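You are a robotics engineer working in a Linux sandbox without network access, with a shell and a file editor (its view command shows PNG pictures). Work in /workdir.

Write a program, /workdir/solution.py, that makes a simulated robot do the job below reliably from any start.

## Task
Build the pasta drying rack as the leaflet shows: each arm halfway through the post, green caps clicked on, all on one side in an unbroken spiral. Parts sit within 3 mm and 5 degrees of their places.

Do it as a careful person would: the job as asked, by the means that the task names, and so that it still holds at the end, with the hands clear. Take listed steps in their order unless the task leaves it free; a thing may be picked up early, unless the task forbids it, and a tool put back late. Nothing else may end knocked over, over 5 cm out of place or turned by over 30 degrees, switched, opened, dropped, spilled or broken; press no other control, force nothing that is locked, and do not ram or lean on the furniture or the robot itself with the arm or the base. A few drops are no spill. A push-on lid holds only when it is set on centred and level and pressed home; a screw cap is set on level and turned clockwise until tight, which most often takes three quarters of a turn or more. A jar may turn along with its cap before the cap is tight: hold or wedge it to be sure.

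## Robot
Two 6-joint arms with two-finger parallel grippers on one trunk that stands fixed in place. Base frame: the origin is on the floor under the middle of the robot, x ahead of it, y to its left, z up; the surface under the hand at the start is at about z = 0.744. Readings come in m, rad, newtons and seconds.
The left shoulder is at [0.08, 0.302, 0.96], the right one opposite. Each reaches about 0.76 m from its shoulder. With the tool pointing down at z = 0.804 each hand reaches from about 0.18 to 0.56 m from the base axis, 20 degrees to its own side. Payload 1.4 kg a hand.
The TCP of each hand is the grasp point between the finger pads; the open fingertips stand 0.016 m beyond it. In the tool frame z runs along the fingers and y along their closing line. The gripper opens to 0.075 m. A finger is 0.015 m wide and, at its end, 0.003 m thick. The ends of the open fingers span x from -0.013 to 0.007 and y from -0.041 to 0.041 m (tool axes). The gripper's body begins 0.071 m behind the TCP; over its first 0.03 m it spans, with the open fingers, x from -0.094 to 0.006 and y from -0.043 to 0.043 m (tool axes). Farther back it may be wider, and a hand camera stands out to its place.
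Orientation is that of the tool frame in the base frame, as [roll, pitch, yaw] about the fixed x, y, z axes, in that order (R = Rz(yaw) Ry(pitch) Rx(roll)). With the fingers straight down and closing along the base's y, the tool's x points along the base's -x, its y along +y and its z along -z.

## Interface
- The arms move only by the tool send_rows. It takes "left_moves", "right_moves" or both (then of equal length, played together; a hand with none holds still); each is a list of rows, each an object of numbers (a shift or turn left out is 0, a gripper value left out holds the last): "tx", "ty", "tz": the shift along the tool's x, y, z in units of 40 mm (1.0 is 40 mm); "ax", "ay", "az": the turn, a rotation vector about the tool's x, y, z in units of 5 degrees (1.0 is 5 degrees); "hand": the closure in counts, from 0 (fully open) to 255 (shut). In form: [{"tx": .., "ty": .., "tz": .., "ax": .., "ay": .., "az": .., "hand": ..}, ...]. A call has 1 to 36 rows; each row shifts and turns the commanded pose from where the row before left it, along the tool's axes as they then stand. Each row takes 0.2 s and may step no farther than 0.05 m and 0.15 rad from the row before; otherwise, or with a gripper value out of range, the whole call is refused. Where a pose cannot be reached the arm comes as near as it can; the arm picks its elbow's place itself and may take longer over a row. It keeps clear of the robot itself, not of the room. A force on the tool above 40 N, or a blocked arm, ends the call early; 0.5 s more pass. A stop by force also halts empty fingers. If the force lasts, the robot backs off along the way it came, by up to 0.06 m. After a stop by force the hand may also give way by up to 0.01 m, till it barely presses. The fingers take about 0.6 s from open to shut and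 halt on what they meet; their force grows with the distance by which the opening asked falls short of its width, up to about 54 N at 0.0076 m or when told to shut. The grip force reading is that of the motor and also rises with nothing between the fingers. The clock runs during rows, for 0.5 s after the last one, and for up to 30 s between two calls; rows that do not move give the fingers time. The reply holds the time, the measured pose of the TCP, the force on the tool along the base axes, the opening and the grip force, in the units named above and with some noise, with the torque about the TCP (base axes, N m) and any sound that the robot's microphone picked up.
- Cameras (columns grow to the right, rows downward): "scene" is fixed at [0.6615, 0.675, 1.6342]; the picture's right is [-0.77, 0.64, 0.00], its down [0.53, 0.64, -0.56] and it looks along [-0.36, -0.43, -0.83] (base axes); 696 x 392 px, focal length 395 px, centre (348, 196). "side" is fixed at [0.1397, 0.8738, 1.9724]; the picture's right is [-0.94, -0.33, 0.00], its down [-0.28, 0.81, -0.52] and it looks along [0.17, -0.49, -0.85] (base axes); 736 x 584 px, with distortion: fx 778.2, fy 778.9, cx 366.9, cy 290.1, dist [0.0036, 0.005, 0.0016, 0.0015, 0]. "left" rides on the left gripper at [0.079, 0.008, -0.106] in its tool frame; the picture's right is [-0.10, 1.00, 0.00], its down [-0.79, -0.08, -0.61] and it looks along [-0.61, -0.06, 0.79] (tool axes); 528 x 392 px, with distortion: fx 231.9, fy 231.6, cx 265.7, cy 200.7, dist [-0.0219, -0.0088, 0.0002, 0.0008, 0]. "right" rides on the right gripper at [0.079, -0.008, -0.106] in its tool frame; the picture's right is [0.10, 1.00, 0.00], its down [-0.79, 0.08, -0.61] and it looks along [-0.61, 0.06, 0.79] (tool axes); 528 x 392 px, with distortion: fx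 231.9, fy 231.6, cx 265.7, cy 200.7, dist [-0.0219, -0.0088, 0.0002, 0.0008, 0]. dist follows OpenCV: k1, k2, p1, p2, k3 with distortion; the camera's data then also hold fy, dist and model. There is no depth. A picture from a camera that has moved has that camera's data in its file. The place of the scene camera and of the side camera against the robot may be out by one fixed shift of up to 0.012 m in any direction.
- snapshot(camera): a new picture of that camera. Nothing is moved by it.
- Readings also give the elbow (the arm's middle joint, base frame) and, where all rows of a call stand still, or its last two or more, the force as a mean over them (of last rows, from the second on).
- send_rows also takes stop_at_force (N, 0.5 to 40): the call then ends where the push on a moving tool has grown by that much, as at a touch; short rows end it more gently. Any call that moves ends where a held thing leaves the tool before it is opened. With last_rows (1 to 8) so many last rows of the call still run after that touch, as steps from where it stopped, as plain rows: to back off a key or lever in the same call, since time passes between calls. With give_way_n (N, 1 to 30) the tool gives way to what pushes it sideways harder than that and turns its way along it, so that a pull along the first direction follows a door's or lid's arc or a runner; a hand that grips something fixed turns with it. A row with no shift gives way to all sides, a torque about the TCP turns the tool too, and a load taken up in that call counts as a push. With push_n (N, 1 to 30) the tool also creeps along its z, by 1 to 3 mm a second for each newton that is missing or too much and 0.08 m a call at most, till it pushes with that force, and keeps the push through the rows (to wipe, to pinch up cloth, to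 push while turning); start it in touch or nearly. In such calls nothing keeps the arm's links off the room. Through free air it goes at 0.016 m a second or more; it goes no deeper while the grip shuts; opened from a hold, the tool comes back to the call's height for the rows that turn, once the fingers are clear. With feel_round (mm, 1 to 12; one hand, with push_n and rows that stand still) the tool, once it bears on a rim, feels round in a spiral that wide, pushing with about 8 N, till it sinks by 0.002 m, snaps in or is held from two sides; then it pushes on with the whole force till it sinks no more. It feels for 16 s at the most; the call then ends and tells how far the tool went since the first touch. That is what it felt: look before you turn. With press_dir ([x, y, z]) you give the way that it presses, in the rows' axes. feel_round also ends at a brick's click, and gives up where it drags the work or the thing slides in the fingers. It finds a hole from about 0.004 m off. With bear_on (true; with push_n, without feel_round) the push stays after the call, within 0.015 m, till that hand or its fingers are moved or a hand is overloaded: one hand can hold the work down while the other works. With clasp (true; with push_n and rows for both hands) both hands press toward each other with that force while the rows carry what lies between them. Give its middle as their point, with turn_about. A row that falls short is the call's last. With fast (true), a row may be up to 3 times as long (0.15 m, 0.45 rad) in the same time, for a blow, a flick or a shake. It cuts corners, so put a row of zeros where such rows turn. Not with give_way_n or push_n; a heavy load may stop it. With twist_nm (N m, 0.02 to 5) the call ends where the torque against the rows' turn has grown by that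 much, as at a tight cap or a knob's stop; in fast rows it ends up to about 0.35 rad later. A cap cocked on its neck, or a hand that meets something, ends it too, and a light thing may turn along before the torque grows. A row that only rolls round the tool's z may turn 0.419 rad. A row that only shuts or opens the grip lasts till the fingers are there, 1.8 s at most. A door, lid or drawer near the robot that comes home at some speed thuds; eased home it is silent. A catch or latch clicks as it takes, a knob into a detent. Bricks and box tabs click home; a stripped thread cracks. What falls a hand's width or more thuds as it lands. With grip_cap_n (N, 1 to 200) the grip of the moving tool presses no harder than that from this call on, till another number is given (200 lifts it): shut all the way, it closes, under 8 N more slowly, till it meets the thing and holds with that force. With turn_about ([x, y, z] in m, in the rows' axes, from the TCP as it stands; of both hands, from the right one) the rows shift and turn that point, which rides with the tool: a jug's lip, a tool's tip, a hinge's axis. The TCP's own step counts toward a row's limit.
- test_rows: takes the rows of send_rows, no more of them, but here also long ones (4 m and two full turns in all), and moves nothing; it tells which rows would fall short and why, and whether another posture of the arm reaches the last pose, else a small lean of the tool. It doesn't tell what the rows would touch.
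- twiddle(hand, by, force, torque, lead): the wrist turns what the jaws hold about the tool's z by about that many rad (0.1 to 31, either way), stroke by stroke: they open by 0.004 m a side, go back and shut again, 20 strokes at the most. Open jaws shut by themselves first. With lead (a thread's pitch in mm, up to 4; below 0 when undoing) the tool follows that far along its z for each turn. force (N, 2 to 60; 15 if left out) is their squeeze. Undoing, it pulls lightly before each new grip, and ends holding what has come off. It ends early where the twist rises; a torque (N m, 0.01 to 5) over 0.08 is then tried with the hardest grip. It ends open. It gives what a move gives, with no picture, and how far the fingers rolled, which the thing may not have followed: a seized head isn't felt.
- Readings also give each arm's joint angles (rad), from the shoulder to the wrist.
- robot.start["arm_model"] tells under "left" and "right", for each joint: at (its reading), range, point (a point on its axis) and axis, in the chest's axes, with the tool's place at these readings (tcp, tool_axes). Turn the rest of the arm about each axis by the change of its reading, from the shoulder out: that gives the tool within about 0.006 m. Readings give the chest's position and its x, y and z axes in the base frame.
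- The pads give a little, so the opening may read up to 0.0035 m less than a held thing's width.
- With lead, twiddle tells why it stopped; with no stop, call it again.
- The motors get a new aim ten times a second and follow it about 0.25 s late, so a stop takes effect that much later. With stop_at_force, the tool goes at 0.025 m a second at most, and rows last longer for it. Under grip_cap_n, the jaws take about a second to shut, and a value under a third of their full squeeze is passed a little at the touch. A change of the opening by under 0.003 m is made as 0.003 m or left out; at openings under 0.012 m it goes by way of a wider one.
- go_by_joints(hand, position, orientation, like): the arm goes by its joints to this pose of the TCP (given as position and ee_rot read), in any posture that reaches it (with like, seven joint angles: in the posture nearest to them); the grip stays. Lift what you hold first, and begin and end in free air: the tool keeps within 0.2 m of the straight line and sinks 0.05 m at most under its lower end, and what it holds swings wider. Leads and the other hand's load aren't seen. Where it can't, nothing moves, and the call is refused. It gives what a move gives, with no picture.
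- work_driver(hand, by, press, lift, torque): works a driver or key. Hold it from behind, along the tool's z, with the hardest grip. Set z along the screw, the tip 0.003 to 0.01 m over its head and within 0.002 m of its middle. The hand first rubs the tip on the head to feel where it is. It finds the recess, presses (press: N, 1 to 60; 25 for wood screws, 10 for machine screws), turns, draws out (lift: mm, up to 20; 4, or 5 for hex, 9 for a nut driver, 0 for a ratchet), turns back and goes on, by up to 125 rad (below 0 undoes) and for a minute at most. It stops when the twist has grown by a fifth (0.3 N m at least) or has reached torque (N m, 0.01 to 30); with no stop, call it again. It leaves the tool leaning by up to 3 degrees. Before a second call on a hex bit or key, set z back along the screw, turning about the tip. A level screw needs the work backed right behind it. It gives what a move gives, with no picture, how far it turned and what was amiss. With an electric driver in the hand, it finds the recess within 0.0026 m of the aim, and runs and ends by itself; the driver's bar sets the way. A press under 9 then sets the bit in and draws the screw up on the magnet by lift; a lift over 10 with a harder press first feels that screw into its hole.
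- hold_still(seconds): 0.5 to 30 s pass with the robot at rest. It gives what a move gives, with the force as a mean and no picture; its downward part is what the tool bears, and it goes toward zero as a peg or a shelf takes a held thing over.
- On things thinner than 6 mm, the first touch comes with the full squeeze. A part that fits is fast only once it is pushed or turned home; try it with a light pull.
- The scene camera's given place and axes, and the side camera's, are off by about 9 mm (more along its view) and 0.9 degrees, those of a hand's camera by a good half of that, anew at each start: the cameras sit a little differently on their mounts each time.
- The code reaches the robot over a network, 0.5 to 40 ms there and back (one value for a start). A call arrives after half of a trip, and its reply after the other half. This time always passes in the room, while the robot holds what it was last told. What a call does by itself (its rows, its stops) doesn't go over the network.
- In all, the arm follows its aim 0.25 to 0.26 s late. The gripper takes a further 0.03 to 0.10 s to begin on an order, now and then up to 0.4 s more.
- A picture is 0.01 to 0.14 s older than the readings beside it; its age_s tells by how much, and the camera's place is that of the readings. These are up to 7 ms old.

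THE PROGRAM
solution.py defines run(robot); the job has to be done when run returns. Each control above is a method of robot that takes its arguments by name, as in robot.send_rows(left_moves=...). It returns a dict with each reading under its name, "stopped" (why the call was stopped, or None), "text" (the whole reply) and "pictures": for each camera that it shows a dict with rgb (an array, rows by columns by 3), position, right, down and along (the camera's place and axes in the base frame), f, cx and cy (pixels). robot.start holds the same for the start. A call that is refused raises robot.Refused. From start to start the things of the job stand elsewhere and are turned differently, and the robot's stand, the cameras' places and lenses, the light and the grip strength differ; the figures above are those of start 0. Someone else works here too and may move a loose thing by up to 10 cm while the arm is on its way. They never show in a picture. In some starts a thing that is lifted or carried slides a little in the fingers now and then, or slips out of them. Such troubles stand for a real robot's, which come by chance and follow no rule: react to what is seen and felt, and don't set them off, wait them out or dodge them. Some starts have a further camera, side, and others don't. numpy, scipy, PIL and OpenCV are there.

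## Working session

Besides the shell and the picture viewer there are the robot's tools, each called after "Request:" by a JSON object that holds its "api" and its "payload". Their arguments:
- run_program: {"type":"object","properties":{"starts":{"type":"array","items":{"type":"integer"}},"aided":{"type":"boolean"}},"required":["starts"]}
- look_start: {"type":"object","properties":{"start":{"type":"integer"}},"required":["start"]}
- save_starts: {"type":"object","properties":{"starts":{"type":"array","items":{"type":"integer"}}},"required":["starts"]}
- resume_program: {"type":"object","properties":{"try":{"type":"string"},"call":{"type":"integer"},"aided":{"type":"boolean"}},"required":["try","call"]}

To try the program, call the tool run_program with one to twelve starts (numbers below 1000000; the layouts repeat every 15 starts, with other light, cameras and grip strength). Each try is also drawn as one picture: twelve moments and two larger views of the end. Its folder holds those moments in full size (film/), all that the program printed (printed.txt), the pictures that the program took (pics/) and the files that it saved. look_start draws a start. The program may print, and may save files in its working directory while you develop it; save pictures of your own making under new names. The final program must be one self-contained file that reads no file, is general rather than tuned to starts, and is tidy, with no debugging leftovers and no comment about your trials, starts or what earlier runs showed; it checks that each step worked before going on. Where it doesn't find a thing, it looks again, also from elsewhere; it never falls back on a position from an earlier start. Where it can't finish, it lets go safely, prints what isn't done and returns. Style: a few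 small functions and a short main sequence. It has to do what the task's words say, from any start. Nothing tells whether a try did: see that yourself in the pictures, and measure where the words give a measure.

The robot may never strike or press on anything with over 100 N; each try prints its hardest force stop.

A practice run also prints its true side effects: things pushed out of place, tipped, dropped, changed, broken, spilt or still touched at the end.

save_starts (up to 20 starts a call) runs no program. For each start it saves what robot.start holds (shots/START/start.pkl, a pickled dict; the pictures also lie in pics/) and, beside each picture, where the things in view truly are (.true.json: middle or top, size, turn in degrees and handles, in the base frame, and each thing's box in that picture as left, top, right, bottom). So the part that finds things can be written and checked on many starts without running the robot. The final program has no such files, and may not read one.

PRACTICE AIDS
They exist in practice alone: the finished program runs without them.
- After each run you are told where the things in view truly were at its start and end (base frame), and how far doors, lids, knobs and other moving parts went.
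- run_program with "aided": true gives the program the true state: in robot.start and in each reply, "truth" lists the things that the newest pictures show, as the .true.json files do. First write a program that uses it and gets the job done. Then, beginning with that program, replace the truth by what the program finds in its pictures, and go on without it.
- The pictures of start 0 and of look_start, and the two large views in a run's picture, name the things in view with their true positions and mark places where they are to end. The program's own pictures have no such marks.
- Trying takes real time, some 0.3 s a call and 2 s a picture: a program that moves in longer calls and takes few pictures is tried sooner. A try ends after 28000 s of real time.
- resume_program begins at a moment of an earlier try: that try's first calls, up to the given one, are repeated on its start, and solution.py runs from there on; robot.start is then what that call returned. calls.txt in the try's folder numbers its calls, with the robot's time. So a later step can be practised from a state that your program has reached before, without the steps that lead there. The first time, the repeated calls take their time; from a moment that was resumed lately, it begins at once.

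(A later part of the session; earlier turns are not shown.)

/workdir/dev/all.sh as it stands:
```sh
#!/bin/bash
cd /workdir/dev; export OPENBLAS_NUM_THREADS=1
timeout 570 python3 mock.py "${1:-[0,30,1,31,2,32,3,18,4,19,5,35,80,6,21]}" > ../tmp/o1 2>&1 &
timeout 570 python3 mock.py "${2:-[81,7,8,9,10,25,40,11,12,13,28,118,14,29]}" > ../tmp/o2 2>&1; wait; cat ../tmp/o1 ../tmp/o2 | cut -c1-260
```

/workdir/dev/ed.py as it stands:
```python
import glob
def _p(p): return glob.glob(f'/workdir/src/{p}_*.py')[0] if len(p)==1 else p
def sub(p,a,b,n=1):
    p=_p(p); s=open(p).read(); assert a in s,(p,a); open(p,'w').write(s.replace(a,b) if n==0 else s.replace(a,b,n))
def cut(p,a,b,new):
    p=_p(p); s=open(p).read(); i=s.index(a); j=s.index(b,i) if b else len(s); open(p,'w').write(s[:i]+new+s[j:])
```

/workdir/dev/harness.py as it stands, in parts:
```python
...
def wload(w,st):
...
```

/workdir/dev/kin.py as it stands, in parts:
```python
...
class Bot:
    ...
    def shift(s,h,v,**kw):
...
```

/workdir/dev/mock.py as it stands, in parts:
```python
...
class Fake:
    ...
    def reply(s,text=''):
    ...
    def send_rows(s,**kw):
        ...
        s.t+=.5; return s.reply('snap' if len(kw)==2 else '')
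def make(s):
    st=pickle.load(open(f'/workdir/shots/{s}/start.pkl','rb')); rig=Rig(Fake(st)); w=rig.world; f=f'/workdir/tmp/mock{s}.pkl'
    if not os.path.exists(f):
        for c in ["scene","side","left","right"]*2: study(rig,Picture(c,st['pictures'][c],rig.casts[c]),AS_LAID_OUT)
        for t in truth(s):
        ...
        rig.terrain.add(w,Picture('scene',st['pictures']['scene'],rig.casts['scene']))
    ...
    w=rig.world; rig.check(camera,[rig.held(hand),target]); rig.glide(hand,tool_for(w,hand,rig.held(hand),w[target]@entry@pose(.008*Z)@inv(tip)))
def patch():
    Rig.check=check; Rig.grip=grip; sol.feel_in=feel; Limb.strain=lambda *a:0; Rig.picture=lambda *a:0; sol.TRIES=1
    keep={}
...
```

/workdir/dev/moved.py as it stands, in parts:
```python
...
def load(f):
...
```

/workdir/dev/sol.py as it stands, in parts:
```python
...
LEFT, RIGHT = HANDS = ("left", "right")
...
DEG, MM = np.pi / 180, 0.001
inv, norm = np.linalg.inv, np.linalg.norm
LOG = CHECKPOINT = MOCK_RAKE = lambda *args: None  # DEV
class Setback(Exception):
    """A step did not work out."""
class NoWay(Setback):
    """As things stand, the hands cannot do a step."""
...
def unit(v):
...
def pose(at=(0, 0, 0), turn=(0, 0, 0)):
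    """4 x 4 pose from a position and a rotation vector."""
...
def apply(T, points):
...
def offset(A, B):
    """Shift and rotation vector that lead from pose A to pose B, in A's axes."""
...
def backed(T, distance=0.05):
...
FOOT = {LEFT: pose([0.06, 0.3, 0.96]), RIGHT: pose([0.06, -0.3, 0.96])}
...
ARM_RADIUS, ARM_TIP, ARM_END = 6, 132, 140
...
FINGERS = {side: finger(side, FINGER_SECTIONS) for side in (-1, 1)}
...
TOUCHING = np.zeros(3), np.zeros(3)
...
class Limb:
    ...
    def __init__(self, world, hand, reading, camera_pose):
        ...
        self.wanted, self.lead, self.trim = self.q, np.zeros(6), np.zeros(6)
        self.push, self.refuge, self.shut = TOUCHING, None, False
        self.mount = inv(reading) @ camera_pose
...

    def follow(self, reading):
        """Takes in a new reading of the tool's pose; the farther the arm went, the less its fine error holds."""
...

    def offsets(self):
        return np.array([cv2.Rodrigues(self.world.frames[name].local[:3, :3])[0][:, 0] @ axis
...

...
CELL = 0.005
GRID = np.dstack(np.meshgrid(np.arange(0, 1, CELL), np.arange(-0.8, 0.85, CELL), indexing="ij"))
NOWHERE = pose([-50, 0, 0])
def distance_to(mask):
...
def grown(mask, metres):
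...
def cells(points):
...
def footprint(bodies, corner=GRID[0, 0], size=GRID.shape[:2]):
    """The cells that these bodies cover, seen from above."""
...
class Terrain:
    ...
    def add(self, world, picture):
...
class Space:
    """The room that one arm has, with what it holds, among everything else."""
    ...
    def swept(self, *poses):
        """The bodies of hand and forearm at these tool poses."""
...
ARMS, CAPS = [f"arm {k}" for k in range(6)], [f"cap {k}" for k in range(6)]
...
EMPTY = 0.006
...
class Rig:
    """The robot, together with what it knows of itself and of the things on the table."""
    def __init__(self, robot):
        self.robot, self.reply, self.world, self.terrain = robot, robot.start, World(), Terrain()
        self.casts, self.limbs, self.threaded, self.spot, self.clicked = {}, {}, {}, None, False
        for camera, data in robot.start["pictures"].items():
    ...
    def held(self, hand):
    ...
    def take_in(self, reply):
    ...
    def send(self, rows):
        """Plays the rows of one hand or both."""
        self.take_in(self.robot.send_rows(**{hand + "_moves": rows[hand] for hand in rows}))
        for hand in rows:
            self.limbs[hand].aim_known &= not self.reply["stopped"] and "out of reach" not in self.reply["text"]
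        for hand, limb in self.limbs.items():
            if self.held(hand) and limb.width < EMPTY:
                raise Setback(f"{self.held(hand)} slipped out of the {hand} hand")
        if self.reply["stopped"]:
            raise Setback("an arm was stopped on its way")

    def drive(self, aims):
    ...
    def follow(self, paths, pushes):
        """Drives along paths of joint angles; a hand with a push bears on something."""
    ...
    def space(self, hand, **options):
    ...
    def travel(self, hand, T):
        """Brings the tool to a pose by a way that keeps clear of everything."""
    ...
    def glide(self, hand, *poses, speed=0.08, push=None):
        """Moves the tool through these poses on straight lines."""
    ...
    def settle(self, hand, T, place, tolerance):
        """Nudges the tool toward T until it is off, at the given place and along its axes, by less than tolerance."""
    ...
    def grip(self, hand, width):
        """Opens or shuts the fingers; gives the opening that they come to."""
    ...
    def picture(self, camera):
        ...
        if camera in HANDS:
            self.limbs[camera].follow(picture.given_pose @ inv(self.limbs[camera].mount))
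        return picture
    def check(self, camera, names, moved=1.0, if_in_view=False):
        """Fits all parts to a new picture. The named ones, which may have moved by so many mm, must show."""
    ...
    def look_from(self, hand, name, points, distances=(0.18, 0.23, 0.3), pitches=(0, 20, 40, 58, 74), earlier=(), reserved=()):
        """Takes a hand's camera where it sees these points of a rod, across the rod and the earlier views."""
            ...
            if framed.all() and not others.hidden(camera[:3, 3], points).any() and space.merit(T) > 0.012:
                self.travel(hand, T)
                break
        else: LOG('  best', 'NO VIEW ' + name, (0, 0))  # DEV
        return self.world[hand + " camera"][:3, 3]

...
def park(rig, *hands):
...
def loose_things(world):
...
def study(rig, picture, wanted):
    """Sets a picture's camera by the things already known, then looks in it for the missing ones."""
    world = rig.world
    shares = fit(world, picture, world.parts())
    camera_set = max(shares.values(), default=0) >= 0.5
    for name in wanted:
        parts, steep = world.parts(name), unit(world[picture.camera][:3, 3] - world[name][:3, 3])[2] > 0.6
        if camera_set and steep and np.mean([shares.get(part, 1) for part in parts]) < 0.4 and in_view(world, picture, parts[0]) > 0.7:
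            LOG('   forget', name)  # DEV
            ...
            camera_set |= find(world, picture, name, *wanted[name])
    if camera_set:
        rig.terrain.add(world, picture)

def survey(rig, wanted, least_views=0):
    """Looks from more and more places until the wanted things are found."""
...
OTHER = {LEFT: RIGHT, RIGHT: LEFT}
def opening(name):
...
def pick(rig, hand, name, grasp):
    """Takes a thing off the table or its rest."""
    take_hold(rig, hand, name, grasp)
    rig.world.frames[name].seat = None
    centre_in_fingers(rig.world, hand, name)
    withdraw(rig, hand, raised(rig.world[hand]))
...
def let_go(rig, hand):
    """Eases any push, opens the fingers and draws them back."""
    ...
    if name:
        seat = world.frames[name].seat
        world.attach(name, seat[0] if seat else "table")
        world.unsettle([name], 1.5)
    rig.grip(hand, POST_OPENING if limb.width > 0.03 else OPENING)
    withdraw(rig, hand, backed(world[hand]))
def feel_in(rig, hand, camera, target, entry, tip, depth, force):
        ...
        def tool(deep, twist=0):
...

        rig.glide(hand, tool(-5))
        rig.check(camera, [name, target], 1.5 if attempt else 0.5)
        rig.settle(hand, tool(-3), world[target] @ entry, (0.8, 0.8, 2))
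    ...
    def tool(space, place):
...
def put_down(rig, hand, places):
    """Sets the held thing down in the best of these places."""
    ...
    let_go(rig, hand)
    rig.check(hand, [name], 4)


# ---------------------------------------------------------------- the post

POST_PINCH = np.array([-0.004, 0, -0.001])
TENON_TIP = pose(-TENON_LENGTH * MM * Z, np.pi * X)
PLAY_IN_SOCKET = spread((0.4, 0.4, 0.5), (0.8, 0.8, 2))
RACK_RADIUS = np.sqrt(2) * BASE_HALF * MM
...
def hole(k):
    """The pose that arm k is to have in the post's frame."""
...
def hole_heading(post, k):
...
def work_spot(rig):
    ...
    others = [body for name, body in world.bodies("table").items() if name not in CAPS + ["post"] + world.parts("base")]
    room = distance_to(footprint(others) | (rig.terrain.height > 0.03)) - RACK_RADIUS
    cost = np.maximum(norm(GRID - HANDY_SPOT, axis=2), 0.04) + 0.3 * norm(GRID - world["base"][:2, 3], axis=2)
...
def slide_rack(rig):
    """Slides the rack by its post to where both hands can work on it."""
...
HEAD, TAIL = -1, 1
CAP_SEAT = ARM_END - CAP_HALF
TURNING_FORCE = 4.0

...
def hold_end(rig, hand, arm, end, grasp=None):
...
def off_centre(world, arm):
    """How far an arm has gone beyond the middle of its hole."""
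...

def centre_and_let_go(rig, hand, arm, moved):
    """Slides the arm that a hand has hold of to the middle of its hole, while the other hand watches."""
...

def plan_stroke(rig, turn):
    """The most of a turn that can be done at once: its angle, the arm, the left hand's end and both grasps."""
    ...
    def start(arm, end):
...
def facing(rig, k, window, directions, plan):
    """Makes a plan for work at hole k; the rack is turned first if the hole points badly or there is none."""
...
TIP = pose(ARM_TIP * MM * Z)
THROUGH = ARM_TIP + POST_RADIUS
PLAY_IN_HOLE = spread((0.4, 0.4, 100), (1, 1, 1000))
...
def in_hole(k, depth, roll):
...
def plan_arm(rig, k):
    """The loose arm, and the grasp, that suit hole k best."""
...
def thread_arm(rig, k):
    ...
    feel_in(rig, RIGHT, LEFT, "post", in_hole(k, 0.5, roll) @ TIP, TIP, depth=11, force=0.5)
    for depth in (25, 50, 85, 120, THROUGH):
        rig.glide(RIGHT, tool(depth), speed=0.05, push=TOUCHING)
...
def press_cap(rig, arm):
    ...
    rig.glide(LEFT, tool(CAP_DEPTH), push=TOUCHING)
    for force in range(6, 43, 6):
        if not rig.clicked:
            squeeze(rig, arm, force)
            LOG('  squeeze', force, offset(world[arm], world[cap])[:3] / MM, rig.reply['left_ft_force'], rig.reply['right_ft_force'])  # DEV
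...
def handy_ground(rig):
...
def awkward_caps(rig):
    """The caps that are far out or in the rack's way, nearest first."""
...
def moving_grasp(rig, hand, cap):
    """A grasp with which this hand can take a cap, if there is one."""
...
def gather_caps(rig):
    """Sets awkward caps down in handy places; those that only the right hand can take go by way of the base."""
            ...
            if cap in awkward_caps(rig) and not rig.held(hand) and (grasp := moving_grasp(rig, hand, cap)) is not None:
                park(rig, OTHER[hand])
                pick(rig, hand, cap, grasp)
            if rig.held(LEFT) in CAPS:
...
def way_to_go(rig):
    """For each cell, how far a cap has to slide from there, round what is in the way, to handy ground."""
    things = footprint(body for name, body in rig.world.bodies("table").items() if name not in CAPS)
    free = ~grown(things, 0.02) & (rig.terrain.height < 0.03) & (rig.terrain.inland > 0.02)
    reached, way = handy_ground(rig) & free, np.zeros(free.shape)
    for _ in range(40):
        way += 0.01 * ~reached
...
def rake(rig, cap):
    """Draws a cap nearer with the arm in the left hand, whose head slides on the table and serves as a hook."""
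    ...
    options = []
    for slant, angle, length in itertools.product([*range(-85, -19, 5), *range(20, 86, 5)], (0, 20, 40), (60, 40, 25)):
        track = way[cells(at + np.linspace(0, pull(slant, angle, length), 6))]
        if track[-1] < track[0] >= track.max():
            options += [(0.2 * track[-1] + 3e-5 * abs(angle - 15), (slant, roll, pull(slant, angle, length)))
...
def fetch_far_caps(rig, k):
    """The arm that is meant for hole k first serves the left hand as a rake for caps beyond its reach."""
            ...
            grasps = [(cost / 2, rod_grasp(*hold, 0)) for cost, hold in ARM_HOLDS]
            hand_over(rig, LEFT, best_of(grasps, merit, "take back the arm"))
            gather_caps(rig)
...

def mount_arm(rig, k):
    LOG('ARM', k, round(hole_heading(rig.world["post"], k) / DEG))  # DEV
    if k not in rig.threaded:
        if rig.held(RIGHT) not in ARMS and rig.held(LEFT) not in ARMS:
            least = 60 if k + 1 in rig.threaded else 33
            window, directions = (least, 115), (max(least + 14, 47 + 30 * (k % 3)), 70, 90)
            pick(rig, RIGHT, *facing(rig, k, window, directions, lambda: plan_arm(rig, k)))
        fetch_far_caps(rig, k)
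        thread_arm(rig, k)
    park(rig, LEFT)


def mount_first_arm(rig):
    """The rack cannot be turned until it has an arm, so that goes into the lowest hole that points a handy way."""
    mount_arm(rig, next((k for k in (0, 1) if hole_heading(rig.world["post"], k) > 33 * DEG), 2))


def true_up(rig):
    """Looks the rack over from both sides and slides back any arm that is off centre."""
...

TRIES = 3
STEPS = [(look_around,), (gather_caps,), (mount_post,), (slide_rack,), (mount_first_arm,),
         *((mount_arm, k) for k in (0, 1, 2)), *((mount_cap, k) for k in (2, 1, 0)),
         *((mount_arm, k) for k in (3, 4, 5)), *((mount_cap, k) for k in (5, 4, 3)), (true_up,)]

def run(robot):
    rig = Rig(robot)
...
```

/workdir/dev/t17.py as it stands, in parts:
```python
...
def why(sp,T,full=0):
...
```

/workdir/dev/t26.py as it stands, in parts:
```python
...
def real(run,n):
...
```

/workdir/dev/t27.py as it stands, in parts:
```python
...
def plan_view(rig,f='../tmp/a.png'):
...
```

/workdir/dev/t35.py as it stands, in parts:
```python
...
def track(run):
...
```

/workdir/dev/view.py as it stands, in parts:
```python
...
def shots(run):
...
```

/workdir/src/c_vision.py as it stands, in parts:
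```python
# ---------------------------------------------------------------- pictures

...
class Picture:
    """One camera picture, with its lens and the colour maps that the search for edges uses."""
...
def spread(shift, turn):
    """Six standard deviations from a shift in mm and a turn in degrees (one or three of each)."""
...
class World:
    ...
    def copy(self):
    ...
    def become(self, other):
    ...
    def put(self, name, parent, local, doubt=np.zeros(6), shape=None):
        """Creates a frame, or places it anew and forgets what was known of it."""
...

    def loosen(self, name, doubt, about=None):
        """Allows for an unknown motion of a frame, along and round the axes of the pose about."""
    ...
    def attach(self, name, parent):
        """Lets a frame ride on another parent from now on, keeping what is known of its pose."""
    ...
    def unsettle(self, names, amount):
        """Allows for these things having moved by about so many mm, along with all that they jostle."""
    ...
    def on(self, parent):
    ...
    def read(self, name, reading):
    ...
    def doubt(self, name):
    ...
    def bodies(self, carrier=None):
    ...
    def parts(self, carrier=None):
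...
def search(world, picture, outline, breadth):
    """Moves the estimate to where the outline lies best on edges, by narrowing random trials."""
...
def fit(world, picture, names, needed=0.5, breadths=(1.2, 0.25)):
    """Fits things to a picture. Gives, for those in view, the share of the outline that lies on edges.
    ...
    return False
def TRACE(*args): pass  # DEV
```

```bash
cd /workdir && dev/e <<'E'
# 1 finger calibration
sub('d','self.push, self.refuge, self.shut = TOUCHING, None, False','self.push, self.refuge, self.shut, self.sighted = TOUCHING, None, False, False')
sub('d','''    def offsets(self):''','''    def sight(self, picture):
        """Takes in the pose that comes with a picture; the first good view of the fingers places the camera."""
        self.follow(picture.given_pose @ inv(self.mount))
        if not self.sighted and self.width > 0.07:
            shares = fit(self.world, picture, [f"{self.hand} finger {side}" for side in FINGERS], needed=0.75)
            self.sighted = min(shares.values(), default=0) >= 0.75

    def offsets(self):''')
sub('g','self.limbs[camera].follow(picture.given_pose @ inv(self.limbs[camera].mount))','self.limbs[camera].sight(picture)')
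# slips
sub('g','''            if self.held(hand) and limb.width < EMPTY:
                raise Setback(f"{self.held(hand)} slipped out of the {hand} hand")
        if self.reply["stopped"]:
            raise Setback("an arm was stopped on its way")
''','''            if (name := self.held(hand)) and limb.width < EMPTY:
                self.release(name)
                if not self.world.frames[name].seat:
                    self.world.put(name, "table", NOWHERE)
                raise Setback(f"{name} slipped out of the {hand} hand")
        if self.reply["stopped"]:
            raise Setback("an arm was stopped on its way")

    def release(self, name):
        """Takes in that a thing is left to its seat or to the table."""
        seat = self.world.frames[name].seat
        self.world.attach(name, seat[0] if seat else "table")
        self.world.unsettle([name], 1.5)
''')
sub('i','''        seat = world.frames[name].seat
        world.attach(name, seat[0] if seat else "table")
        world.unsettle([name], 1.5)
''','''        rig.release(name)
''')
sub('g','self.casts, self.limbs, self.threaded, self.spot, self.clicked = {}, {}, {}, None, False','self.casts, self.limbs, self.threaded, self.taken_from = {}, {}, {}, {}\n        self.spot, self.clicked = None, False')
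# 5 views
sub('g','''                self.travel(hand, T)
                break
        else: LOG('  best', 'NO VIEW ' + name, (0, 0))  # DEV
        return self.world[hand + " camera"][:3, 3]''','''                self.travel(hand, T)
                return self.world[hand + " camera"][:3, 3]
        raise NoWay(f"the {hand} hand gets no view of {name}")''')
# 4 moved
sub('i','''    world = rig.world
    rig.grip(hand, opening(name))
    for moved in (2, 1):
        rig.travel(hand, backed(world[name] @ grasp))
        rig.check(hand, [name], moved, if_in_view=True)
''','''    world, planned = rig.world, rig.world[name] @ grasp
    rig.grip(hand, opening(name))
    for moved in (2, 1):
        rig.travel(hand, backed(world[name] @ grasp))
        rig.check(hand, [name], moved, if_in_view=True)
        if norm(offset(planned, world[name] @ grasp)[:3]) > 0.02:
            raise Setback(name + " has moved")
''')
sub('i','''    rig.world.frames[name].seat = None
''','''    rig.world.frames[name].seat, rig.taken_from[name] = None, rig.world[name]
''')
sub('i','''        rig.glide(hand, tool(-5))
''','''        rig.limbs[hand].refuge = tool(-25)
        rig.glide(hand, tool(-5))
''')
sub('i','''    rig.check(hand, [name], 4)
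''','''    rig.check(hand, [name], 4)


def put_back(rig, hand):
    """Returns the held thing to where it was taken from."""
    place = rig.taken_from[rig.held(hand)]
    put_down(rig, hand, [(0, place @ pose(turn=roll * DEG * Z)) for roll in range(0, 360, 15)])
''')
# 2 threading
cut('k','def centre_and_let_go','def plan_stroke','''def slide_arm(rig, hand, camera):
    """Slides the held arm to near the middle of its hole. Friction rocks the post, so it is led a little downhill."""
    world, arm = rig.world, rig.held(hand)
    level = unit(world[arm][:3, 2] * (X + Y))

    def slide(way):
        goal, axis = off_centre(world, arm) + way, unit(level - np.sign(way) * POST_ROCKS * Z)
        middle = (world["post"] @ world.frames[arm].seat[1])[:3, 3]
        motion = pose(middle + goal * axis, np.cross(world[arm][:3, 2], axis)) @ pose(-world[arm][:3, 3])
        rig.glide(hand, motion @ world[hand], speed=0.05, push=TOUCHING)
        rig.check(camera, ["post", arm], 2)
        LOG('  thread', round(goal / MM), offset(world["post"] @ world.frames[arm].seat[1], world[arm]) / spread(1, 1))  # DEV
        return abs(off_centre(world, arm) - goal) < 0.01

    for _ in range(14):
        way = np.clip(-off_centre(world, arm), -0.031, 0.031)
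        if abs(way) < 0.006:
            return
        if not slide(way):
            slide(-0.01 * np.sign(way))
    raise Setback(arm + " is stuck in the post")


def watch(rig, hand, arm):
    """The camera with which to watch a hand slide an arm: that of the other hand, if it can get a view."""
    world, home = rig.world, pose(-off_centre(rig.world, arm) * rig.world[arm][:3, 2]) @ rig.world[hand]
    with contextlib.suppress(NoWay):
        rig.look_from(OTHER[hand], arm, [-0.07 * Z, 0.135 * Z], distances=(0.25, 0.3), pitches=(20, 35, 50),
                      reserved=rig.space(hand).swept(backed(world[hand]), home, backed(home)))
        return OTHER[hand]
    LOG('  best', 'NO VIEW ' + arm, (0, 0))  # DEV
    return hand


def centre_and_let_go(rig, hand, arm, moved):
    """Slides the arm that a hand has hold of to the middle of its hole."""
    world, camera = rig.world, watch(rig, hand, arm)
    rig.check(camera, [arm, "post"], moved)
    world.attach(arm, hand)
    slide_arm(rig, hand, camera)
    for attempt in range(6):
        LOG('  centre', round(off_centre(world, arm) / MM, 1))  # DEV
        if abs(off_centre(world, arm)) < (0.7 + 0.1 * attempt) * MM:
            break
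        rig.settle(hand, pose(-off_centre(world, arm) * world[arm][:3, 2]) @ world[hand], world[arm], (4, 4, 0.5))
        rig.check(camera, [arm, "post"])
    let_go(rig, hand)
    rig.check(camera, [arm, "post"])
    LOG('  centre end', round(off_centre(world, arm) / MM, 1))  # DEV


def centre_arm(rig, arm):
    """Takes a threaded arm by the handiest end and centres it."""
    ways = sorted(itertools.product(HANDS, (HEAD, TAIL)),
                  key=lambda way: norm(apply(rig.world[arm], way[1] * 0.13 * Z) - FOOT[way[0]][:3, 3]))
    for hand, end in ways:
        with contextlib.suppress(NoWay):
            hold_end(rig, hand, arm, end)
            break
    else:
        raise NoWay("no way to hold " + arm)
    centre_and_let_go(rig, hand, arm, moved=1)
    park(rig, *HANDS)


''')
sub('k','TURNING_FORCE = 4.0','TURNING_FORCE, POST_ROCKS = 4.0, 1.3 * DEG')
cut('k','''    for depth in (25, 50, 85, 120, THROUGH):''',None,'''    rig.glide(RIGHT, tool(28), speed=0.05, push=TOUCHING)
    rig.check(LEFT, ["post", arm], 2)
    if norm(offset(world["post"] @ in_hole(k, 28, roll) @ TIP, world[arm] @ TIP)[:3]) > 0.012:
        raise Setback(arm + " is stuck in the mouth of its hole")
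    rig.threaded[k], world.frames[arm].seat = arm, ("post", in_hole(k, THROUGH, roll), PLAY_IN_HOLE)
    slide_arm(rig, RIGHT, LEFT)
    let_go(rig, RIGHT)
    rig.check(LEFT, ["post", arm])
''')
# 3 squeeze
sub('l','''    for force in range(6, 43, 6):
        if not rig.clicked:
''','''    before = {hand: world[hand][:3, 3] for hand in HANDS}
    for force in range(6, 43, 6):
        if not rig.clicked and all(norm(world[hand][:3, 3] - before[hand]) < 0.018 for hand in HANDS):
''')
# main
cut('m','def mount_arm','def mount_first_arm','''def mount_arm(rig, k):
    LOG('ARM', k, round(hole_heading(rig.world["post"], k) / DEG))  # DEV
    if k not in rig.threaded:
        if rig.held(RIGHT) not in ARMS and rig.held(LEFT) not in ARMS:
            least = 60 if k + 1 in rig.threaded else 33
            window, directions = (least, 115), (max(least + 14, 47 + 30 * (k % 3)), 70, 90)
            pick(rig, RIGHT, *facing(rig, k, window, directions, lambda: plan_arm(rig, k)))
        fetch_far_caps(rig, k)
        thread_arm(rig, k)
    park(rig, LEFT)
    if abs(off_centre(rig.world, rig.threaded[k])) > 0.012:
        centre_arm(rig, rig.threaded[k])


''')
cut('m','def true_up','TRIES = 3','''def measure_arms(rig):
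    """Looks the rack over from both sides and places each arm along its hole by the mean of these views."""
    world, readings = rig.world, {arm: [] for arm in ARMS}
    for hand in HANDS:
        for tier in TIERS:
            ends = [apply(hole(k), end * ARM_END * MM * Z) for k in tier for end in (HEAD, TAIL)]
            with contextlib.suppress(NoWay):
                rig.look_from(hand, "post", ends, distances=(0.27, 0.32, 0.37), pitches=(10, 20, 30, 42))
                picture = rig.check(hand, [rig.threaded[k] for k in tier], 2)
                for arm in ARMS:
                    share, seen = slid_to_fit(world, picture, arm, 5)
                    if share >= 0.5:
                        readings[arm].append((off_centre(seen, arm), seen.doubt(arm)[2] ** -2))
        park(rig, hand)
    for arm in ARMS:
        if not readings[arm]:
            raise Setback(arm + " did not show with its cap")
        values, weights = np.transpose(readings[arm])
        world.shift(arm, (np.average(values, weights=weights) - off_centre(world, arm)) * Z)
    LOG('off', np.array([off_centre(world, rig.threaded[k]) for k in range(6)]) / MM, [len(r) for r in readings.values()])  # DEV


def true_up(rig):
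    """Slides back any arm that has crept off centre."""
    for tolerance in (1.4, 1.6, 1.8, 2.0, 2.0):
        measure_arms(rig)
        astray = [arm for arm in ARMS if abs(off_centre(rig.world, arm)) > tolerance * MM]
        if not astray:
            return
        for arm in astray:
            centre_arm(rig, arm)
    raise Setback("not all arms are halfway through")


def free_hands(rig):
    """Draws the hands back from whatever they were at; loose parts stay in them."""
    for hand in HANDS:
        limb, name = rig.limbs[hand], rig.held(hand)
        if limb.shut and (not name or rig.world.frames[name].seat):
            let_go(rig, hand)
        elif limb.refuge is not None:
            rig.glide(hand, limb.refuge, push=TOUCHING)


def recover(rig, thoroughly):
    """Frees the hands and looks where things are; if thoroughly, it also empties them and tidies up."""
    free_hands(rig)
    survey(rig, loose_things(rig.world), least_views=2 * thoroughly)
    if thoroughly and rig.spot is not None:
        for hand in filter(rig.held, HANDS):
            with contextlib.suppress(NoWay):
                put_back(rig, hand)
        gather_caps(rig)
        if rig.world.on("base") and norm(rig.spot - rig.world["base"][:2, 3]) > 0.025:
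            slide_rack(rig)
        park(rig, *HANDS)


def persist(rig, step, *args):
    """Does a step; after a setback it looks round and tries again."""
    reason = None
    for attempt in range(TRIES):
        try:
            if reason:
                recover(rig, thoroughly=attempt > 2 or attempt > 1 and isinstance(reason, NoWay))
            return step(rig, *args)
        except (Setback, rig.robot.Refused, np.linalg.LinAlgError) as setback:
            LOG('SETBACK', repr(setback), [f.name for f in __import__('traceback').extract_tb(setback.__traceback__)][1:])  # DEV
            reason = setback
    raise Setback(reason)


''')
sub('m','TRIES = 3\n','TRIES, TIERS = 6, ((0, 1, 2), (3, 4, 5))\n')
sub('c','''    def loosen(self''','''    def shift(self, name, way):
        self.frames[name].local, self.known = self.frames[name].local @ pose(way), {}

    def loosen(self''')
sub('c','''def TRACE''','''

def slid_to_fit(world, picture, name, amount):
    """How well a rod fits a picture when it may slide lengthwise by about so many mm, and the world in which it does."""
    trial = world.copy()
    trial.loosen(name, spread(amount * Z, 0))
    return min(fit(trial, picture, trial.parts(name)).values(), default=0), trial
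def TRACE''')
sub('h','''    if camera_set:
        rig.terrain''','''    for arm in rig.threaded.values():
        share, slid = slid_to_fit(world, picture, arm, 40)
        if camera_set and share > max(min(shares.get(part, 1) for part in world.parts(arm)) + 0.1, 0.7):
            LOG('   slid', arm, share, offset(world[arm], slid[arm])[2] / MM)  # DEV
            world.become(slid)
    if camera_set:
        rig.terrain''')
E
python3 - <<'E'
import json,glob,collections
o=collections.defaultdict(list)
for f in glob.glob(f'/workdir/shots/*/pics/*.true.json'):
    d=json.load(open(f)); s=int(f.split('/')[3])
    d=d if isinstance(d,list) else d.get('things',d)
    for t in d:
        if 'leaf' in t['name']: o[(round(t['centre'][0],2),round(t['centre'][1],2),t['yaw'],*t['size'])].append(s)
for k,v in sorted(o.items()): print(k,sorted(set(v))[:2],end=' | ')
E
cat dev/t27.py dev/t26.py
```

```text
(0.73, -0.16, -134.0, 0.42, 0.193, 0.265) [43, 103] | """run the mock until NoWay, then show the terrain and the limiting constraints: t27.py START"""
from t17 import *
import collections
def plan_view(rig,f='../tmp/a.png'):
    w=rig.world; im=np.zeros((*GRID.shape[:2],3),np.uint8); im[rig.terrain.bare]=(120,70,30); im[...,2]=np.clip(rig.terrain.height*1500,0,255)
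    if rig.spot is not None: im[racks_ground(rig),1]=110
    im[footprint(w.bodies('table').values())]=(255,255,255); im=cv2.resize(im[::-1,::-1],None,fx=3,fy=3,interpolation=0); cv2.imwrite(f,im); return im
if __name__=='__main__':
  patch(); ims=[]; fit0=sol.fit; m0=Space.merit; b0=sol.best_of; rec=[]
  def merit(sp,*P): rec.append((sp,P)); return m0(sp,*P)
  def bo(*a,**k): rec.clear(); return b0(*a,**k)
  r0=sol.rake
  def rk(*a):
    try: r0(*a)
    except NoWay as e: raise Setback(str(e))
  sol.rake=rk; Space.merit=merit; sol.best_of=bo
  for s in eval(sys.argv[1]):
    sol.fit=fit0; rig=make(s); sol.fit=lambda *a,**k:0
    try:
        for step,*a in sol.STEPS[:int(sys.argv[2])]: step(rig,*a)
    except Setback as e:
        print(s,e,len(rec)); c=collections.defaultdict(list)
        for sp,P in rec[::max(1,len(rec)//600)]:
            ys=[why(sp,T,1) for T in P]; y=next((y for y in ys if y[0]=='J'),None) or min(ys,key=lambda y:y[1]); c[y[0],y[2]].append(y[1])
        if 'clear way' in str(e) or 'no room' in str(e):
            tb=e.__traceback__
            while tb.tb_next: tb=tb.tb_next
            L=tb.tb_frame.f_locals; print(L['ends'],L['least'],[why(L['self'],L['self'].limb.poses(q)[-1],1) for q in np.linspace(*L['ends'],3)])
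        print([(c,(rig.world[c][:2,3]*1e3).round()) for c in awkward_caps(rig)])
        print({k:(len(v),max(v)) for k,v in c.items()})
    ims.append(plan_view(rig))
  cv2.imwrite('../tmp/a.png',np.hstack(ims))
from t17 import *
from view import shots,rig_at
import collections,glob
def real(run,n):
    st,S=shots(run); rig,p=rig_at(st,S[n]); ck=pickle.load(open(sorted(glob.glob(f'../runs/{run}/ck_*step2.pkl'))[0],'rb')); rig.terrain.__dict__.update(ck['terrain']); rig.spot=ck['rig']['spot']
    from t19 import calls
    r=[e for k,e in calls(run).items() if k<=n][-1]['r']; rig.robot=Fake(dict(st,**r))
    for h,l in rig.limbs.items(): l.q=l.wanted=joints(FOOT[h],tool_reading(r,h)); l.width=rig.robot.w[h]=r[h+'_grip_width']
    rig.reply=r; return rig
def log(*a):
    if 'NO VIEW' in str(a):
        L=sys._getframe(1).f_locals; c=collections.defaultdict(list)
        for _,T in L['views']:
            o=L['others']; o.put(L['hand'],None,T); cam=o[L['hand']+' camera']; x,y,z=apply(inv(cam),L['points']).T
            hid=[n for n,(s,B) in o.bodies().items() if any(q.hides(*(lambda l:(l[0],l[1:]))(apply(inv(B),np.vstack([cam[:3,3],L['points']])))).any() for q in s.solids)]
            r=L['target']-cam[:3,3]; y=why(L['space'],T,1); c[(hid[0] if hid else '',(y[0],y[2]) if y[1]<12 else 'ok')].append((round(heading(r)/DEG),round(-np.arcsin(unit(r)[2])/DEG),round(norm(r)*100),y[1]))
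        print(L['target'])
        for k,v in c.items(): print(k,len(v),v[:8])
        sys.exit()
    else: print(*a)
if __name__=='__main__':
    rig=real('020_start1',176); patch(); sol.LOG=log; thread_arm(rig,0)
```

```bash
cd /workdir && dev/e <<'E'
cut('e','''        depth = distance_to(self.bare | ~np.maximum''',None,'''        unknown = grown(distance_to(self.bare | ~np.maximum.accumulate(table, axis=0)) > 0.011, 0.009)
        self.height = cv2.dilate(leaning_back(unknown, table), cv2.getStructuringElement(cv2.MORPH_ELLIPSE, (7, 7)))


def leaning_back(unknown, table):
    """The heights of things on these cells, if they lean away from the table's near edge as the leaflet does."""
    distance = norm(GRID, axis=2)
    inward = unit(GRID[table & (distance < distance[table].min() + 0.03)].mean(0))
    ahead = [unknown[cells(GRID - way * inward)].T for way in np.arange(0, 0.17, CELL)]
    return 1.6 * CELL * np.logical_and.accumulate(ahead).sum(0)
''')
E
cd dev; cat > t37.py <<'E'
from t27 import *
import glob
def load(run,tag):
    ck=pickle.load(open(sorted(glob.glob(f'../runs/{run}/ck_*{tag}.pkl'))[0],'rb')); st=pickle.load(open(f'../runs/{run}/start.pkl','rb'))
    rig=Rig(Fake(st)); harness.wload(rig.world,ck['world']); rig.__dict__.update(ck['rig']); rig.terrain.__dict__.update(ck['terrain'])
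    rig.robot=Fake(dict(st,**{k:v for k,v in rig.reply.items() if k!='pictures'}))
    for h in HANDS: rig.limbs[h].__dict__.update(ck[h]); rig.limbs[h].aim_known=False; rig.limbs[h].trim*=0; rig.robot.w[h]=rig.limbs[h].width
    return rig,st
if __name__=='__main__':
    ims=[]; seen=set()
    for d in sorted(glob.glob('../runs/'+sys.argv[1]))[::-1]:
        run=d.split('/')[-1]; s=int(run.split('start')[1])
        if s in seen or not glob.glob(d+'/ck_*step1.pkl'): continue
        seen.add(s); rig,st=load(run,'step1'); rig.terrain.add(rig.world,Picture('scene',st['pictures']['scene'],rig.casts['scene'])); rig.spot=None
        im=plan_view(rig)[::3,::3].copy(); im[...,2]=np.maximum(np.clip(rig.terrain.height*940,0,255)[::-1,::-1],(im[...,1]>200)*255); cv2.putText(im,str(s),(5,190),0,.6,(0,255,255)); ims.append(im)
    while len(ims)%4: ims.append(ims[0]*0)
    cv2.imwrite('../tmp/a.png',np.vstack([np.hstack(ims[i:i+4]) for i in range(0,len(ims),4)]))
E
python3 t37.py "02[12]*"
```

```text
(no output)
```

View /workdir/tmp/a.png

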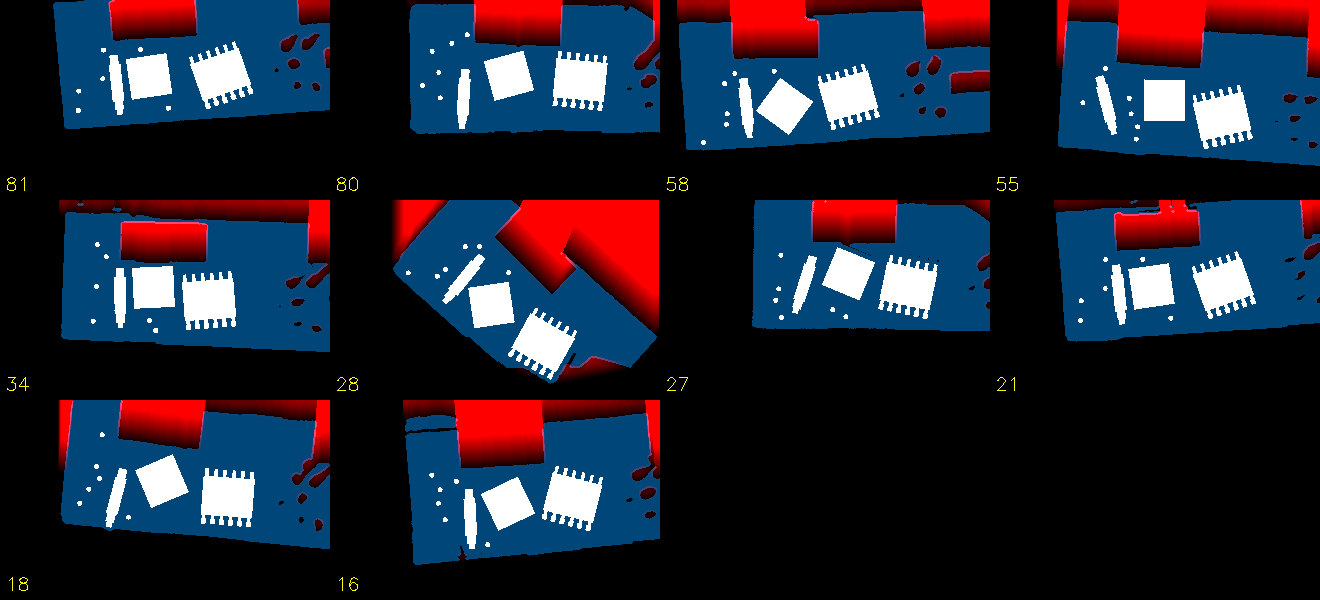

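```bash
cd /workdir/dev; cat t17.py | head -30; cat > t38.py <<'E'
from t27 import *
from t26 import real,shots
import re
run='022_start28'; st,S=shots(run)
L=open(f'../runs/{run}/out.txt').read().split('\n'); i=[k for k,l in enumerate(L) if 'take back' in l][1]; n=int(re.search(r'see#(\d+)',[l for l in L[:i] if 'see#' in l][-1])[1])
n=min(k for k in S if k>n); rig=real(run,n); w=rig.world; rig.terrain.add(w,Picture('scene',st['pictures']['scene'],rig.casts['scene']))
patch(); park(rig,RIGHT); print(rig.held(LEFT),[(c,(w[c][:2,3]*1e3).round()) for c in awkward_caps(rig)])
m0=Space.merit; rec=[]
def merit(sp,*P): rec.append((sp,P)); return m0(sp,*P)
Space.merit=merit
def summary():
    c=collections.defaultdict(list)
    for sp,P in rec[::max(1,len(rec)//600)]:
        ys=[why(sp,T,1) for T in P]; y=next((y for y in ys if y[0]=='J'),None) or min(ys,key=lambda y:y[1]); c[y[0],y[2]].append(y[1])
    print({k:(len(v),max(v)) for k,v in c.items()}); rec.clear()
cap=awkward_caps(rig)[0]; print(moving_grasp(rig,LEFT,cap) is None); summary(); sol.LOG=print
im=plan_view(rig); way=way_to_go(rig); im[...,1]=np.maximum((im[...,0]>200)*255,cv2.resize(np.uint8(np.clip(way*1500,0,200))[::-1,::-1],None,fx=3,fy=3,interpolation=0)); cv2.imwrite('../tmp/a.png',cv2.resize(im[60:330,250:620],None,fx=2,fy=2))
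try: rake(rig,cap)
except NoWay as e: print(e); summary()
E
python3 t38.py
```

```text
from mock import *
np.set_printoptions(precision=3,suppress=True,linewidth=200)
def why(sp,T,full=0):
    l=sp.limb; q=l.angles(T)
    if leeway(q)<0.03: j=np.argmin(np.minimum(q-JOINT_MIN,JOINT_MAX-q)); return ('J',0,int(j)) if full else f'J{j}'
    *links,tool=l.poses(q); hand=[(s,tool@A) for s,A in sp.riders]; links=list(zip(LINKS,links)); arm=Group(hand+links[2:4]); P=np.vstack(arm.points)
    v=dict(g=(P[:,2]-sp.ground[cells(P)]).min(),t=arm.gap(sp.things,.04),r=arm.gap(sp.robot,.055)-.015,s=Group(hand).gap(Group(links[:2]),.055)-.015); k=min(v,key=v.get)
    if full and k in 'rt':
        G=sp.robot if k=='r' else sp.things; nm=lambda s:next((n for n,x in dict(vars(sol),f1=FINGERS[1],f2=FINGERS[-1],**{f'l{i}':x for i,x in enumerate(LINKS)}).items() if x is s))
        g={(nm(a[0]),nm(s),i):Group([a]).gap(Group([(s,inv(A))]),.06) for a in hand+links[2:4] for i,(s,A,_) in enumerate(G.bodies)}; return k,round(v[k]/MM),min(g,key=g.get)
    return (k,round(v[k]/MM),'') if full else f'{k}{v[k]/MM:.0f}'
if __name__=='__main__':
  for s in (5,18,80):
    rig=make(s); w=rig.world; park(rig,*HANDS)
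    if s==5: sp=rig.space(LEFT,width=POST_OPENING); print([why(sp,raised(w['post']@rod_grasp(a,95,-90,POST_PINCH),.008)) for a in(100,115,130,145,160)],[w[c][:2,3] for c in CAPS])
    else:
        sp=rig.space(RIGHT,width=OPENING)
        for a in ARMS[::5]: print(s,w[a][:3,3],w[a][:3,2],[why(sp,raised(w[a]@rod_grasp(-129,p,from_the_top(w[a])),.008)) for p in(40,55,70,85,100)])
arm 0 [('cap 5', array([715., 122.]))]
True
{('J', 2): (52, 0), ('t', ('f2', 'POST_REST', 2)): (1, 0), ('J', 3): (3, 0)}
no way to rake in cap 5
{('J', 3): (18, 0), ('J', 2): (2, 0), ('t', ('PALM', 'POST', 1)): (4, -18), ('t', ('l3', 'POST', 1)): (1, -27), ('t', ('f2', 'BASE', 0)): (2, -18), ('t', ('f1', 'BASE', 0)): (6, -17), ('J', 5): (3, 0)}
```

View /workdir/tmp/a.png

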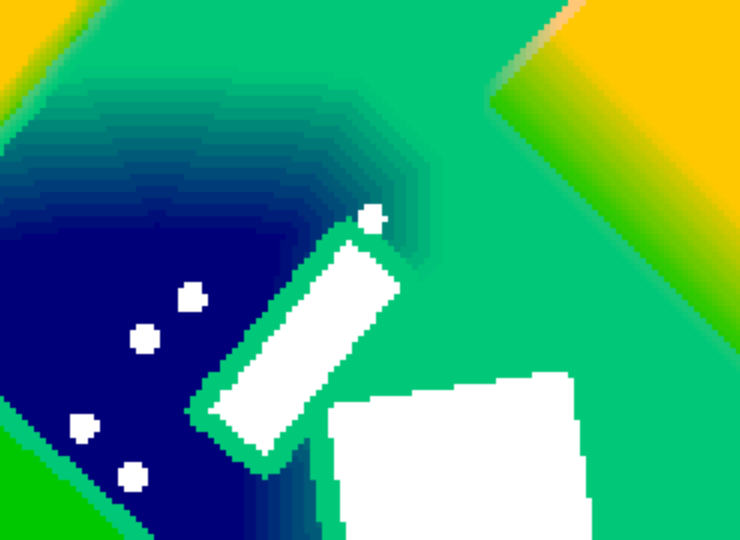

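```bash
cd /workdir && dev/e <<'E'
sub('l','''    things = footprint(body for name, body in rig.world.bodies("table").items() if name not in CAPS)
    free = ~grown(things, 0.02) & (rig.terrain.height < 0.03) & (rig.terrain.inland > 0.02)
    reached, way = handy_ground(rig) & free, np.zeros(free.shape)
''','''    room = distance_to(footprint(body for name, body in rig.world.bodies("table").items() if name not in CAPS))
    free = (room > 0.014) & (rig.terrain.height < 0.02) & (rig.terrain.inland > 0.02)
    reached, way = handy_ground(rig) & free, 2 * np.maximum(0.032 - room, 0)
''')
sub('l','(0, 20, 40), (60, 40, 25)','(0, 20, 40, 55), (60, 40, 25)')
sub('l','if track[-1] < track[0] >= track.max():','if track[-1] < track[0] and track.max() < track[0] + 0.015:')
sub('j','(rig.terrain.height > 0.03)','(rig.terrain.height > 0.025)')
cut('m','def run(robot)',None,'''def clear_hands(rig):
    """Puts back whatever the hands still hold and takes them out of the way, as far as that can be done."""
    with contextlib.suppress(Setback):
        free_hands(rig)
    for hand in HANDS:
        with contextlib.suppress(Setback):
            if rig.held(hand):
                put_back(rig, hand)
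        with contextlib.suppress(Setback):
            park(rig, hand)


def run(robot):
    rig, to_do = Rig(robot), list(STEPS)
    try:
        while to_do:
            persist(rig, *to_do[0])
            to_do.pop(0)
        print("The rack is built.")
    except Setback as setback:
        print(f"Gave up: {setback}.")
        print("Not done:", ", ".join(" ".join([*step.__name__.split("_"), *map(str, args)]) for step, *args in to_do))
    clear_hands(rig)
''')
sub('m','except (Setback, rig.robot.Refused, np.linalg.LinAlgError) as setback:','except (Setback, np.linalg.LinAlgError) as setback:')
sub('g','''        self.take_in(self.robot.send_rows(**{hand + "_moves": rows[hand] for hand in rows}))
''','''        try:
            self.take_in(self.robot.send_rows(**{hand + "_moves": rows[hand] for hand in rows}))
        except self.robot.Refused as refusal:
            for hand in rows:
                self.limbs[hand].aim_known = False
            raise Setback(refusal) from refusal
''')
E
cd dev; rm -f ../tmp/mock*.pkl; ./all.sh "[28,18,4,5,0,21]" "[80,81,43,1,12]"
```

```text
28 step 4 the right arm has no room where it is to go @mount_first_arm>mount_arm>pick>take_hold>travel>route t 101 n 55 cpu 16 [470  40  21 214] [(0, 113)] [] over 1 moved 2 low []
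flipped Traceback (most recent call last):
  File "/workdir/dev/mock.py", line 62, in <module>
    for i,(step,*args) in enumerate(sol.STEPS): L.append(('STEP',i,round(rig.robot.t),round(time.time()-t))); step(rig,*args)
                                                                                                              ~~~~^^^^^^^^^^^
  File "/workdir/dev/sol.py", line 2174, in true_up
    measure_arms(rig)
    ~~~~~~~~~~~~^^^^^
  File "/workdir/dev/sol.py", line 2159, in measure_arms
    share, seen = slid_to_fit(world, picture, arm, 5)
                  ~~~~~~~~~~~^^^^^^^^^^^^^^^^^^^^^^^^
  File "/workdir/dev/sol.py", line 630, in slid_to_fit
    return min(fit(trial, picture, trial.parts(name)).values(), default=0), trial
               ^^^^^^^^^^^^^^^^^^^^^^^^^^^^^^^^^^^^^^^^^^^^^
AttributeError: 'int' object has no attribute 'values'
flipped Traceback (most recent call last):
  File "/workdir/dev/mock.py", line 62, in <module>
    for i,(step,*args) in enumerate(sol.STEPS): L.append(('STEP',i,round(rig.robot.t),round(time.time()-t))); step(rig,*args)
                                                                                                              ~~~~^^^^^^^^^^^
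  File "/workdir/dev/sol.py", line 2174, in true_up
    measure_arms(rig)
    ~~~~~~~~~~~~^^^^^
  File "/workdir/dev/sol.py", line 2159, in measure_arms
    share, seen = slid_to_fit(world, picture, arm, 5)
                  ~~~~~~~~~~~^^^^^^^^^^^^^^^^^^^^^^^^
  File "/workdir/dev/sol.py", line 630, in slid_to_fit
    return min(fit(trial, picture, trial.parts(name)).values(), default=0), trial
               ^^^^^^^^^^^^^^^^^^^^^^^^^^^^^^^^^^^^^^^^^^^^^
AttributeError: 'int' object has no attribute 'values'
```

```bash
cd /workdir && dev/e <<'E'
sub('i','''    """Takes a thing off the table or its rest."""
''','''    """Takes a thing off the table or its rest."""
    park(rig, OTHER[hand])
''')
sub('l','''                park(rig, OTHER[hand])
                pick(rig, hand, cap, grasp)''','''                pick(rig, hand, cap, grasp)''')
sub('/workdir/dev/mock.py','sol.TRIES=1','sol.TRIES=1; sol.slid_to_fit=slid')
sub('/workdir/dev/mock.py','def patch():','''def slid(w,p,n,a):
    w=w.copy(); w.loosen(n,spread(1,0)); return 1,w
def patch():''')
E
cd dev; ./all.sh "[28,18,4,5,0,21]" "[80,81,43,1,12]"
```

```text
28 step 6 no way to take an arm @mount_arm>facing>plan_arm t 396 n 175 cpu 35 [470  40  21 214] [(0, 113)] [-66, -7, 20] ('rake', -65, 100, array([760., 174.]), array([-55.,  25.])) ('rake', -65, 100, array([760., 103.]), array([-42.,  42.])) ('rake', -70, 110
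flipped 18 OK t 888 n 419 cpu 45 [520  15  39 225] [(0, 38)] [39, 9, 19, -130, -84, 40] ('rake', -45, 110, array([815., 335.]), array([-60.,  -8.])) ('rake', -60, 110, array([756., 327.]), array([-59., -13.])) over 2 moved 0 low []
4 OK t 944 n 457 cpu 59 [495  70   4 220] [(0, 108)] [-61, 40, -130, -93, -9, -9, 40] ('rake', -40, 120, array([766., 359.]), array([-60.,   0.])) over 2 moved 2 low []
5 OK t 922 n 439 cpu 53 [520  10  44 256] [(0, 120)] [-73, 40, -130, -84, 40] ('rake', -75, 120, array([768., 209.]), array([-59.,  12.])) over 2 moved 2 low []
0 OK t 856 n 421 cpu 59 [440 125  13 240] [(0, 88)] [-41, 40, 8, -122, -47, -9, -9, 40] over 0 moved 1 low [('take an arm', 6), ('thread arm 5', 6)]
21 OK t 858 n 417 cpu 49 [520  15  14 210] [(0, 113)] [-66, 40, -130, -83, 40] over 0 moved 2 low [('move cap 0', 4)]
flipped 80 OK t 977 n 461 cpu 54 [515  -9  19 200] [(0, 120)] [-73, 40, -130, -83, 40] ('rake', -70, 110, array([777., 234.]), array([-60.,   5.])) ('rake', -65, 110, array([818., 160.]), array([-60.,   5.])) ('rake', -75, 110, array([759., 165.]), array([-58.
81 OK t 1025 n 489 cpu 65 [515  30  38 138] [(0, 113)] [-66, 40, -130, -83, -9, -9, 40] ('rake', -75, 120, array([748., 137.]), array([-48.,  37.])) over 4 moved 3 low []
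flipped 43 step 6 no way to take an arm @mount_arm>facing>plan_arm t 411 n 183 cpu 44 [470  40  20 214] [(0, 114)] [-67, -7, 20] ('rake', -65, 100, array([760., 174.]), array([-55.,  25.])) ('rake', -70, 100, array([760., 103.]), array([-39.,  46.])) ('rake', 
1 OK t 769 n 365 cpu 45 [485 -44  14 255] [(0, 40)] [47, -130, -74, 40] over 0 moved 0 low []
12 OK t 906 n 434 cpu 53 [490 -29  12 149] [(0, 83)] [-36, 40, -130, -74, 40] over 1 moved 3 low []
```

```bash
cd /workdir/dev; python3 - <<'E'
from ed import *
sub('/workdir/dev/mock.py','def make(s):\n','''def make(s):
    if isinstance(s,str):
        import t37; rig,st=t37.load(s,'step1'); rig.terrain.add(rig.world,Picture('scene',st['pictures']['scene'],rig.casts['scene'])); return rig
''')
E
./all.sh "['022_start28','022_start81','022_start55']" "['022_start27','022_start34','022_start16','022_start80']"
```

```text
022_start28 step 6 no way to take an arm @mount_arm>facing>plan_arm t 410 n 182 cpu 34 [470  40  21 206] [(0, 113)] [-66, -7, 20] ('rake', -65, 100, array([764., 171.]), array([-55.,  25.])) ('rake', -70, 100, array([765.,  99.]), array([-38.,  46.])) ('rake',
022_start81 OK t 913 n 444 cpu 46 [515  30  37 135] [(0, 113)] [-66, 40, -130, -83, 40] over 2 moved 3 low []
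022_start55 OK t 860 n 416 cpu 51 [495 -14  15 283] [(0, 104)] [-57, 40, -130, -83, 40] over 0 moved 3 low []
022_start27 OK t 896 n 433 cpu 46 [480 -34  12 135] [(0, 82)] [-35, 40, -130, -74, 40] over 1 moved 3 low []
022_start34 OK t 984 n 479 cpu 52 [500  75   4 227] [(0, 108)] [-61, 40, -130, -93, -9, -9, 40] ('rake', -70, 120, array([774., 360.]), array([-60.,  -6.])) over 2 moved 4 low []
022_start16 OK t 762 n 364 cpu 38 [480 -34  14 275] [(0, 41)] [46, -130, -84, 40] over 0 moved 0 low []
022_start80 OK t 972 n 459 cpu 47 [515  -9  19 190] [(0, 120)] [-73, 40, -130, -83, 40] ('rake', -70, 110, array([780., 237.]), array([-60.,   5.])) ('rake', -60, 110, array([822., 161.]), array([-60.,   0.])) ('rake', -65, 120, array([762., 161.]), array([-60
```

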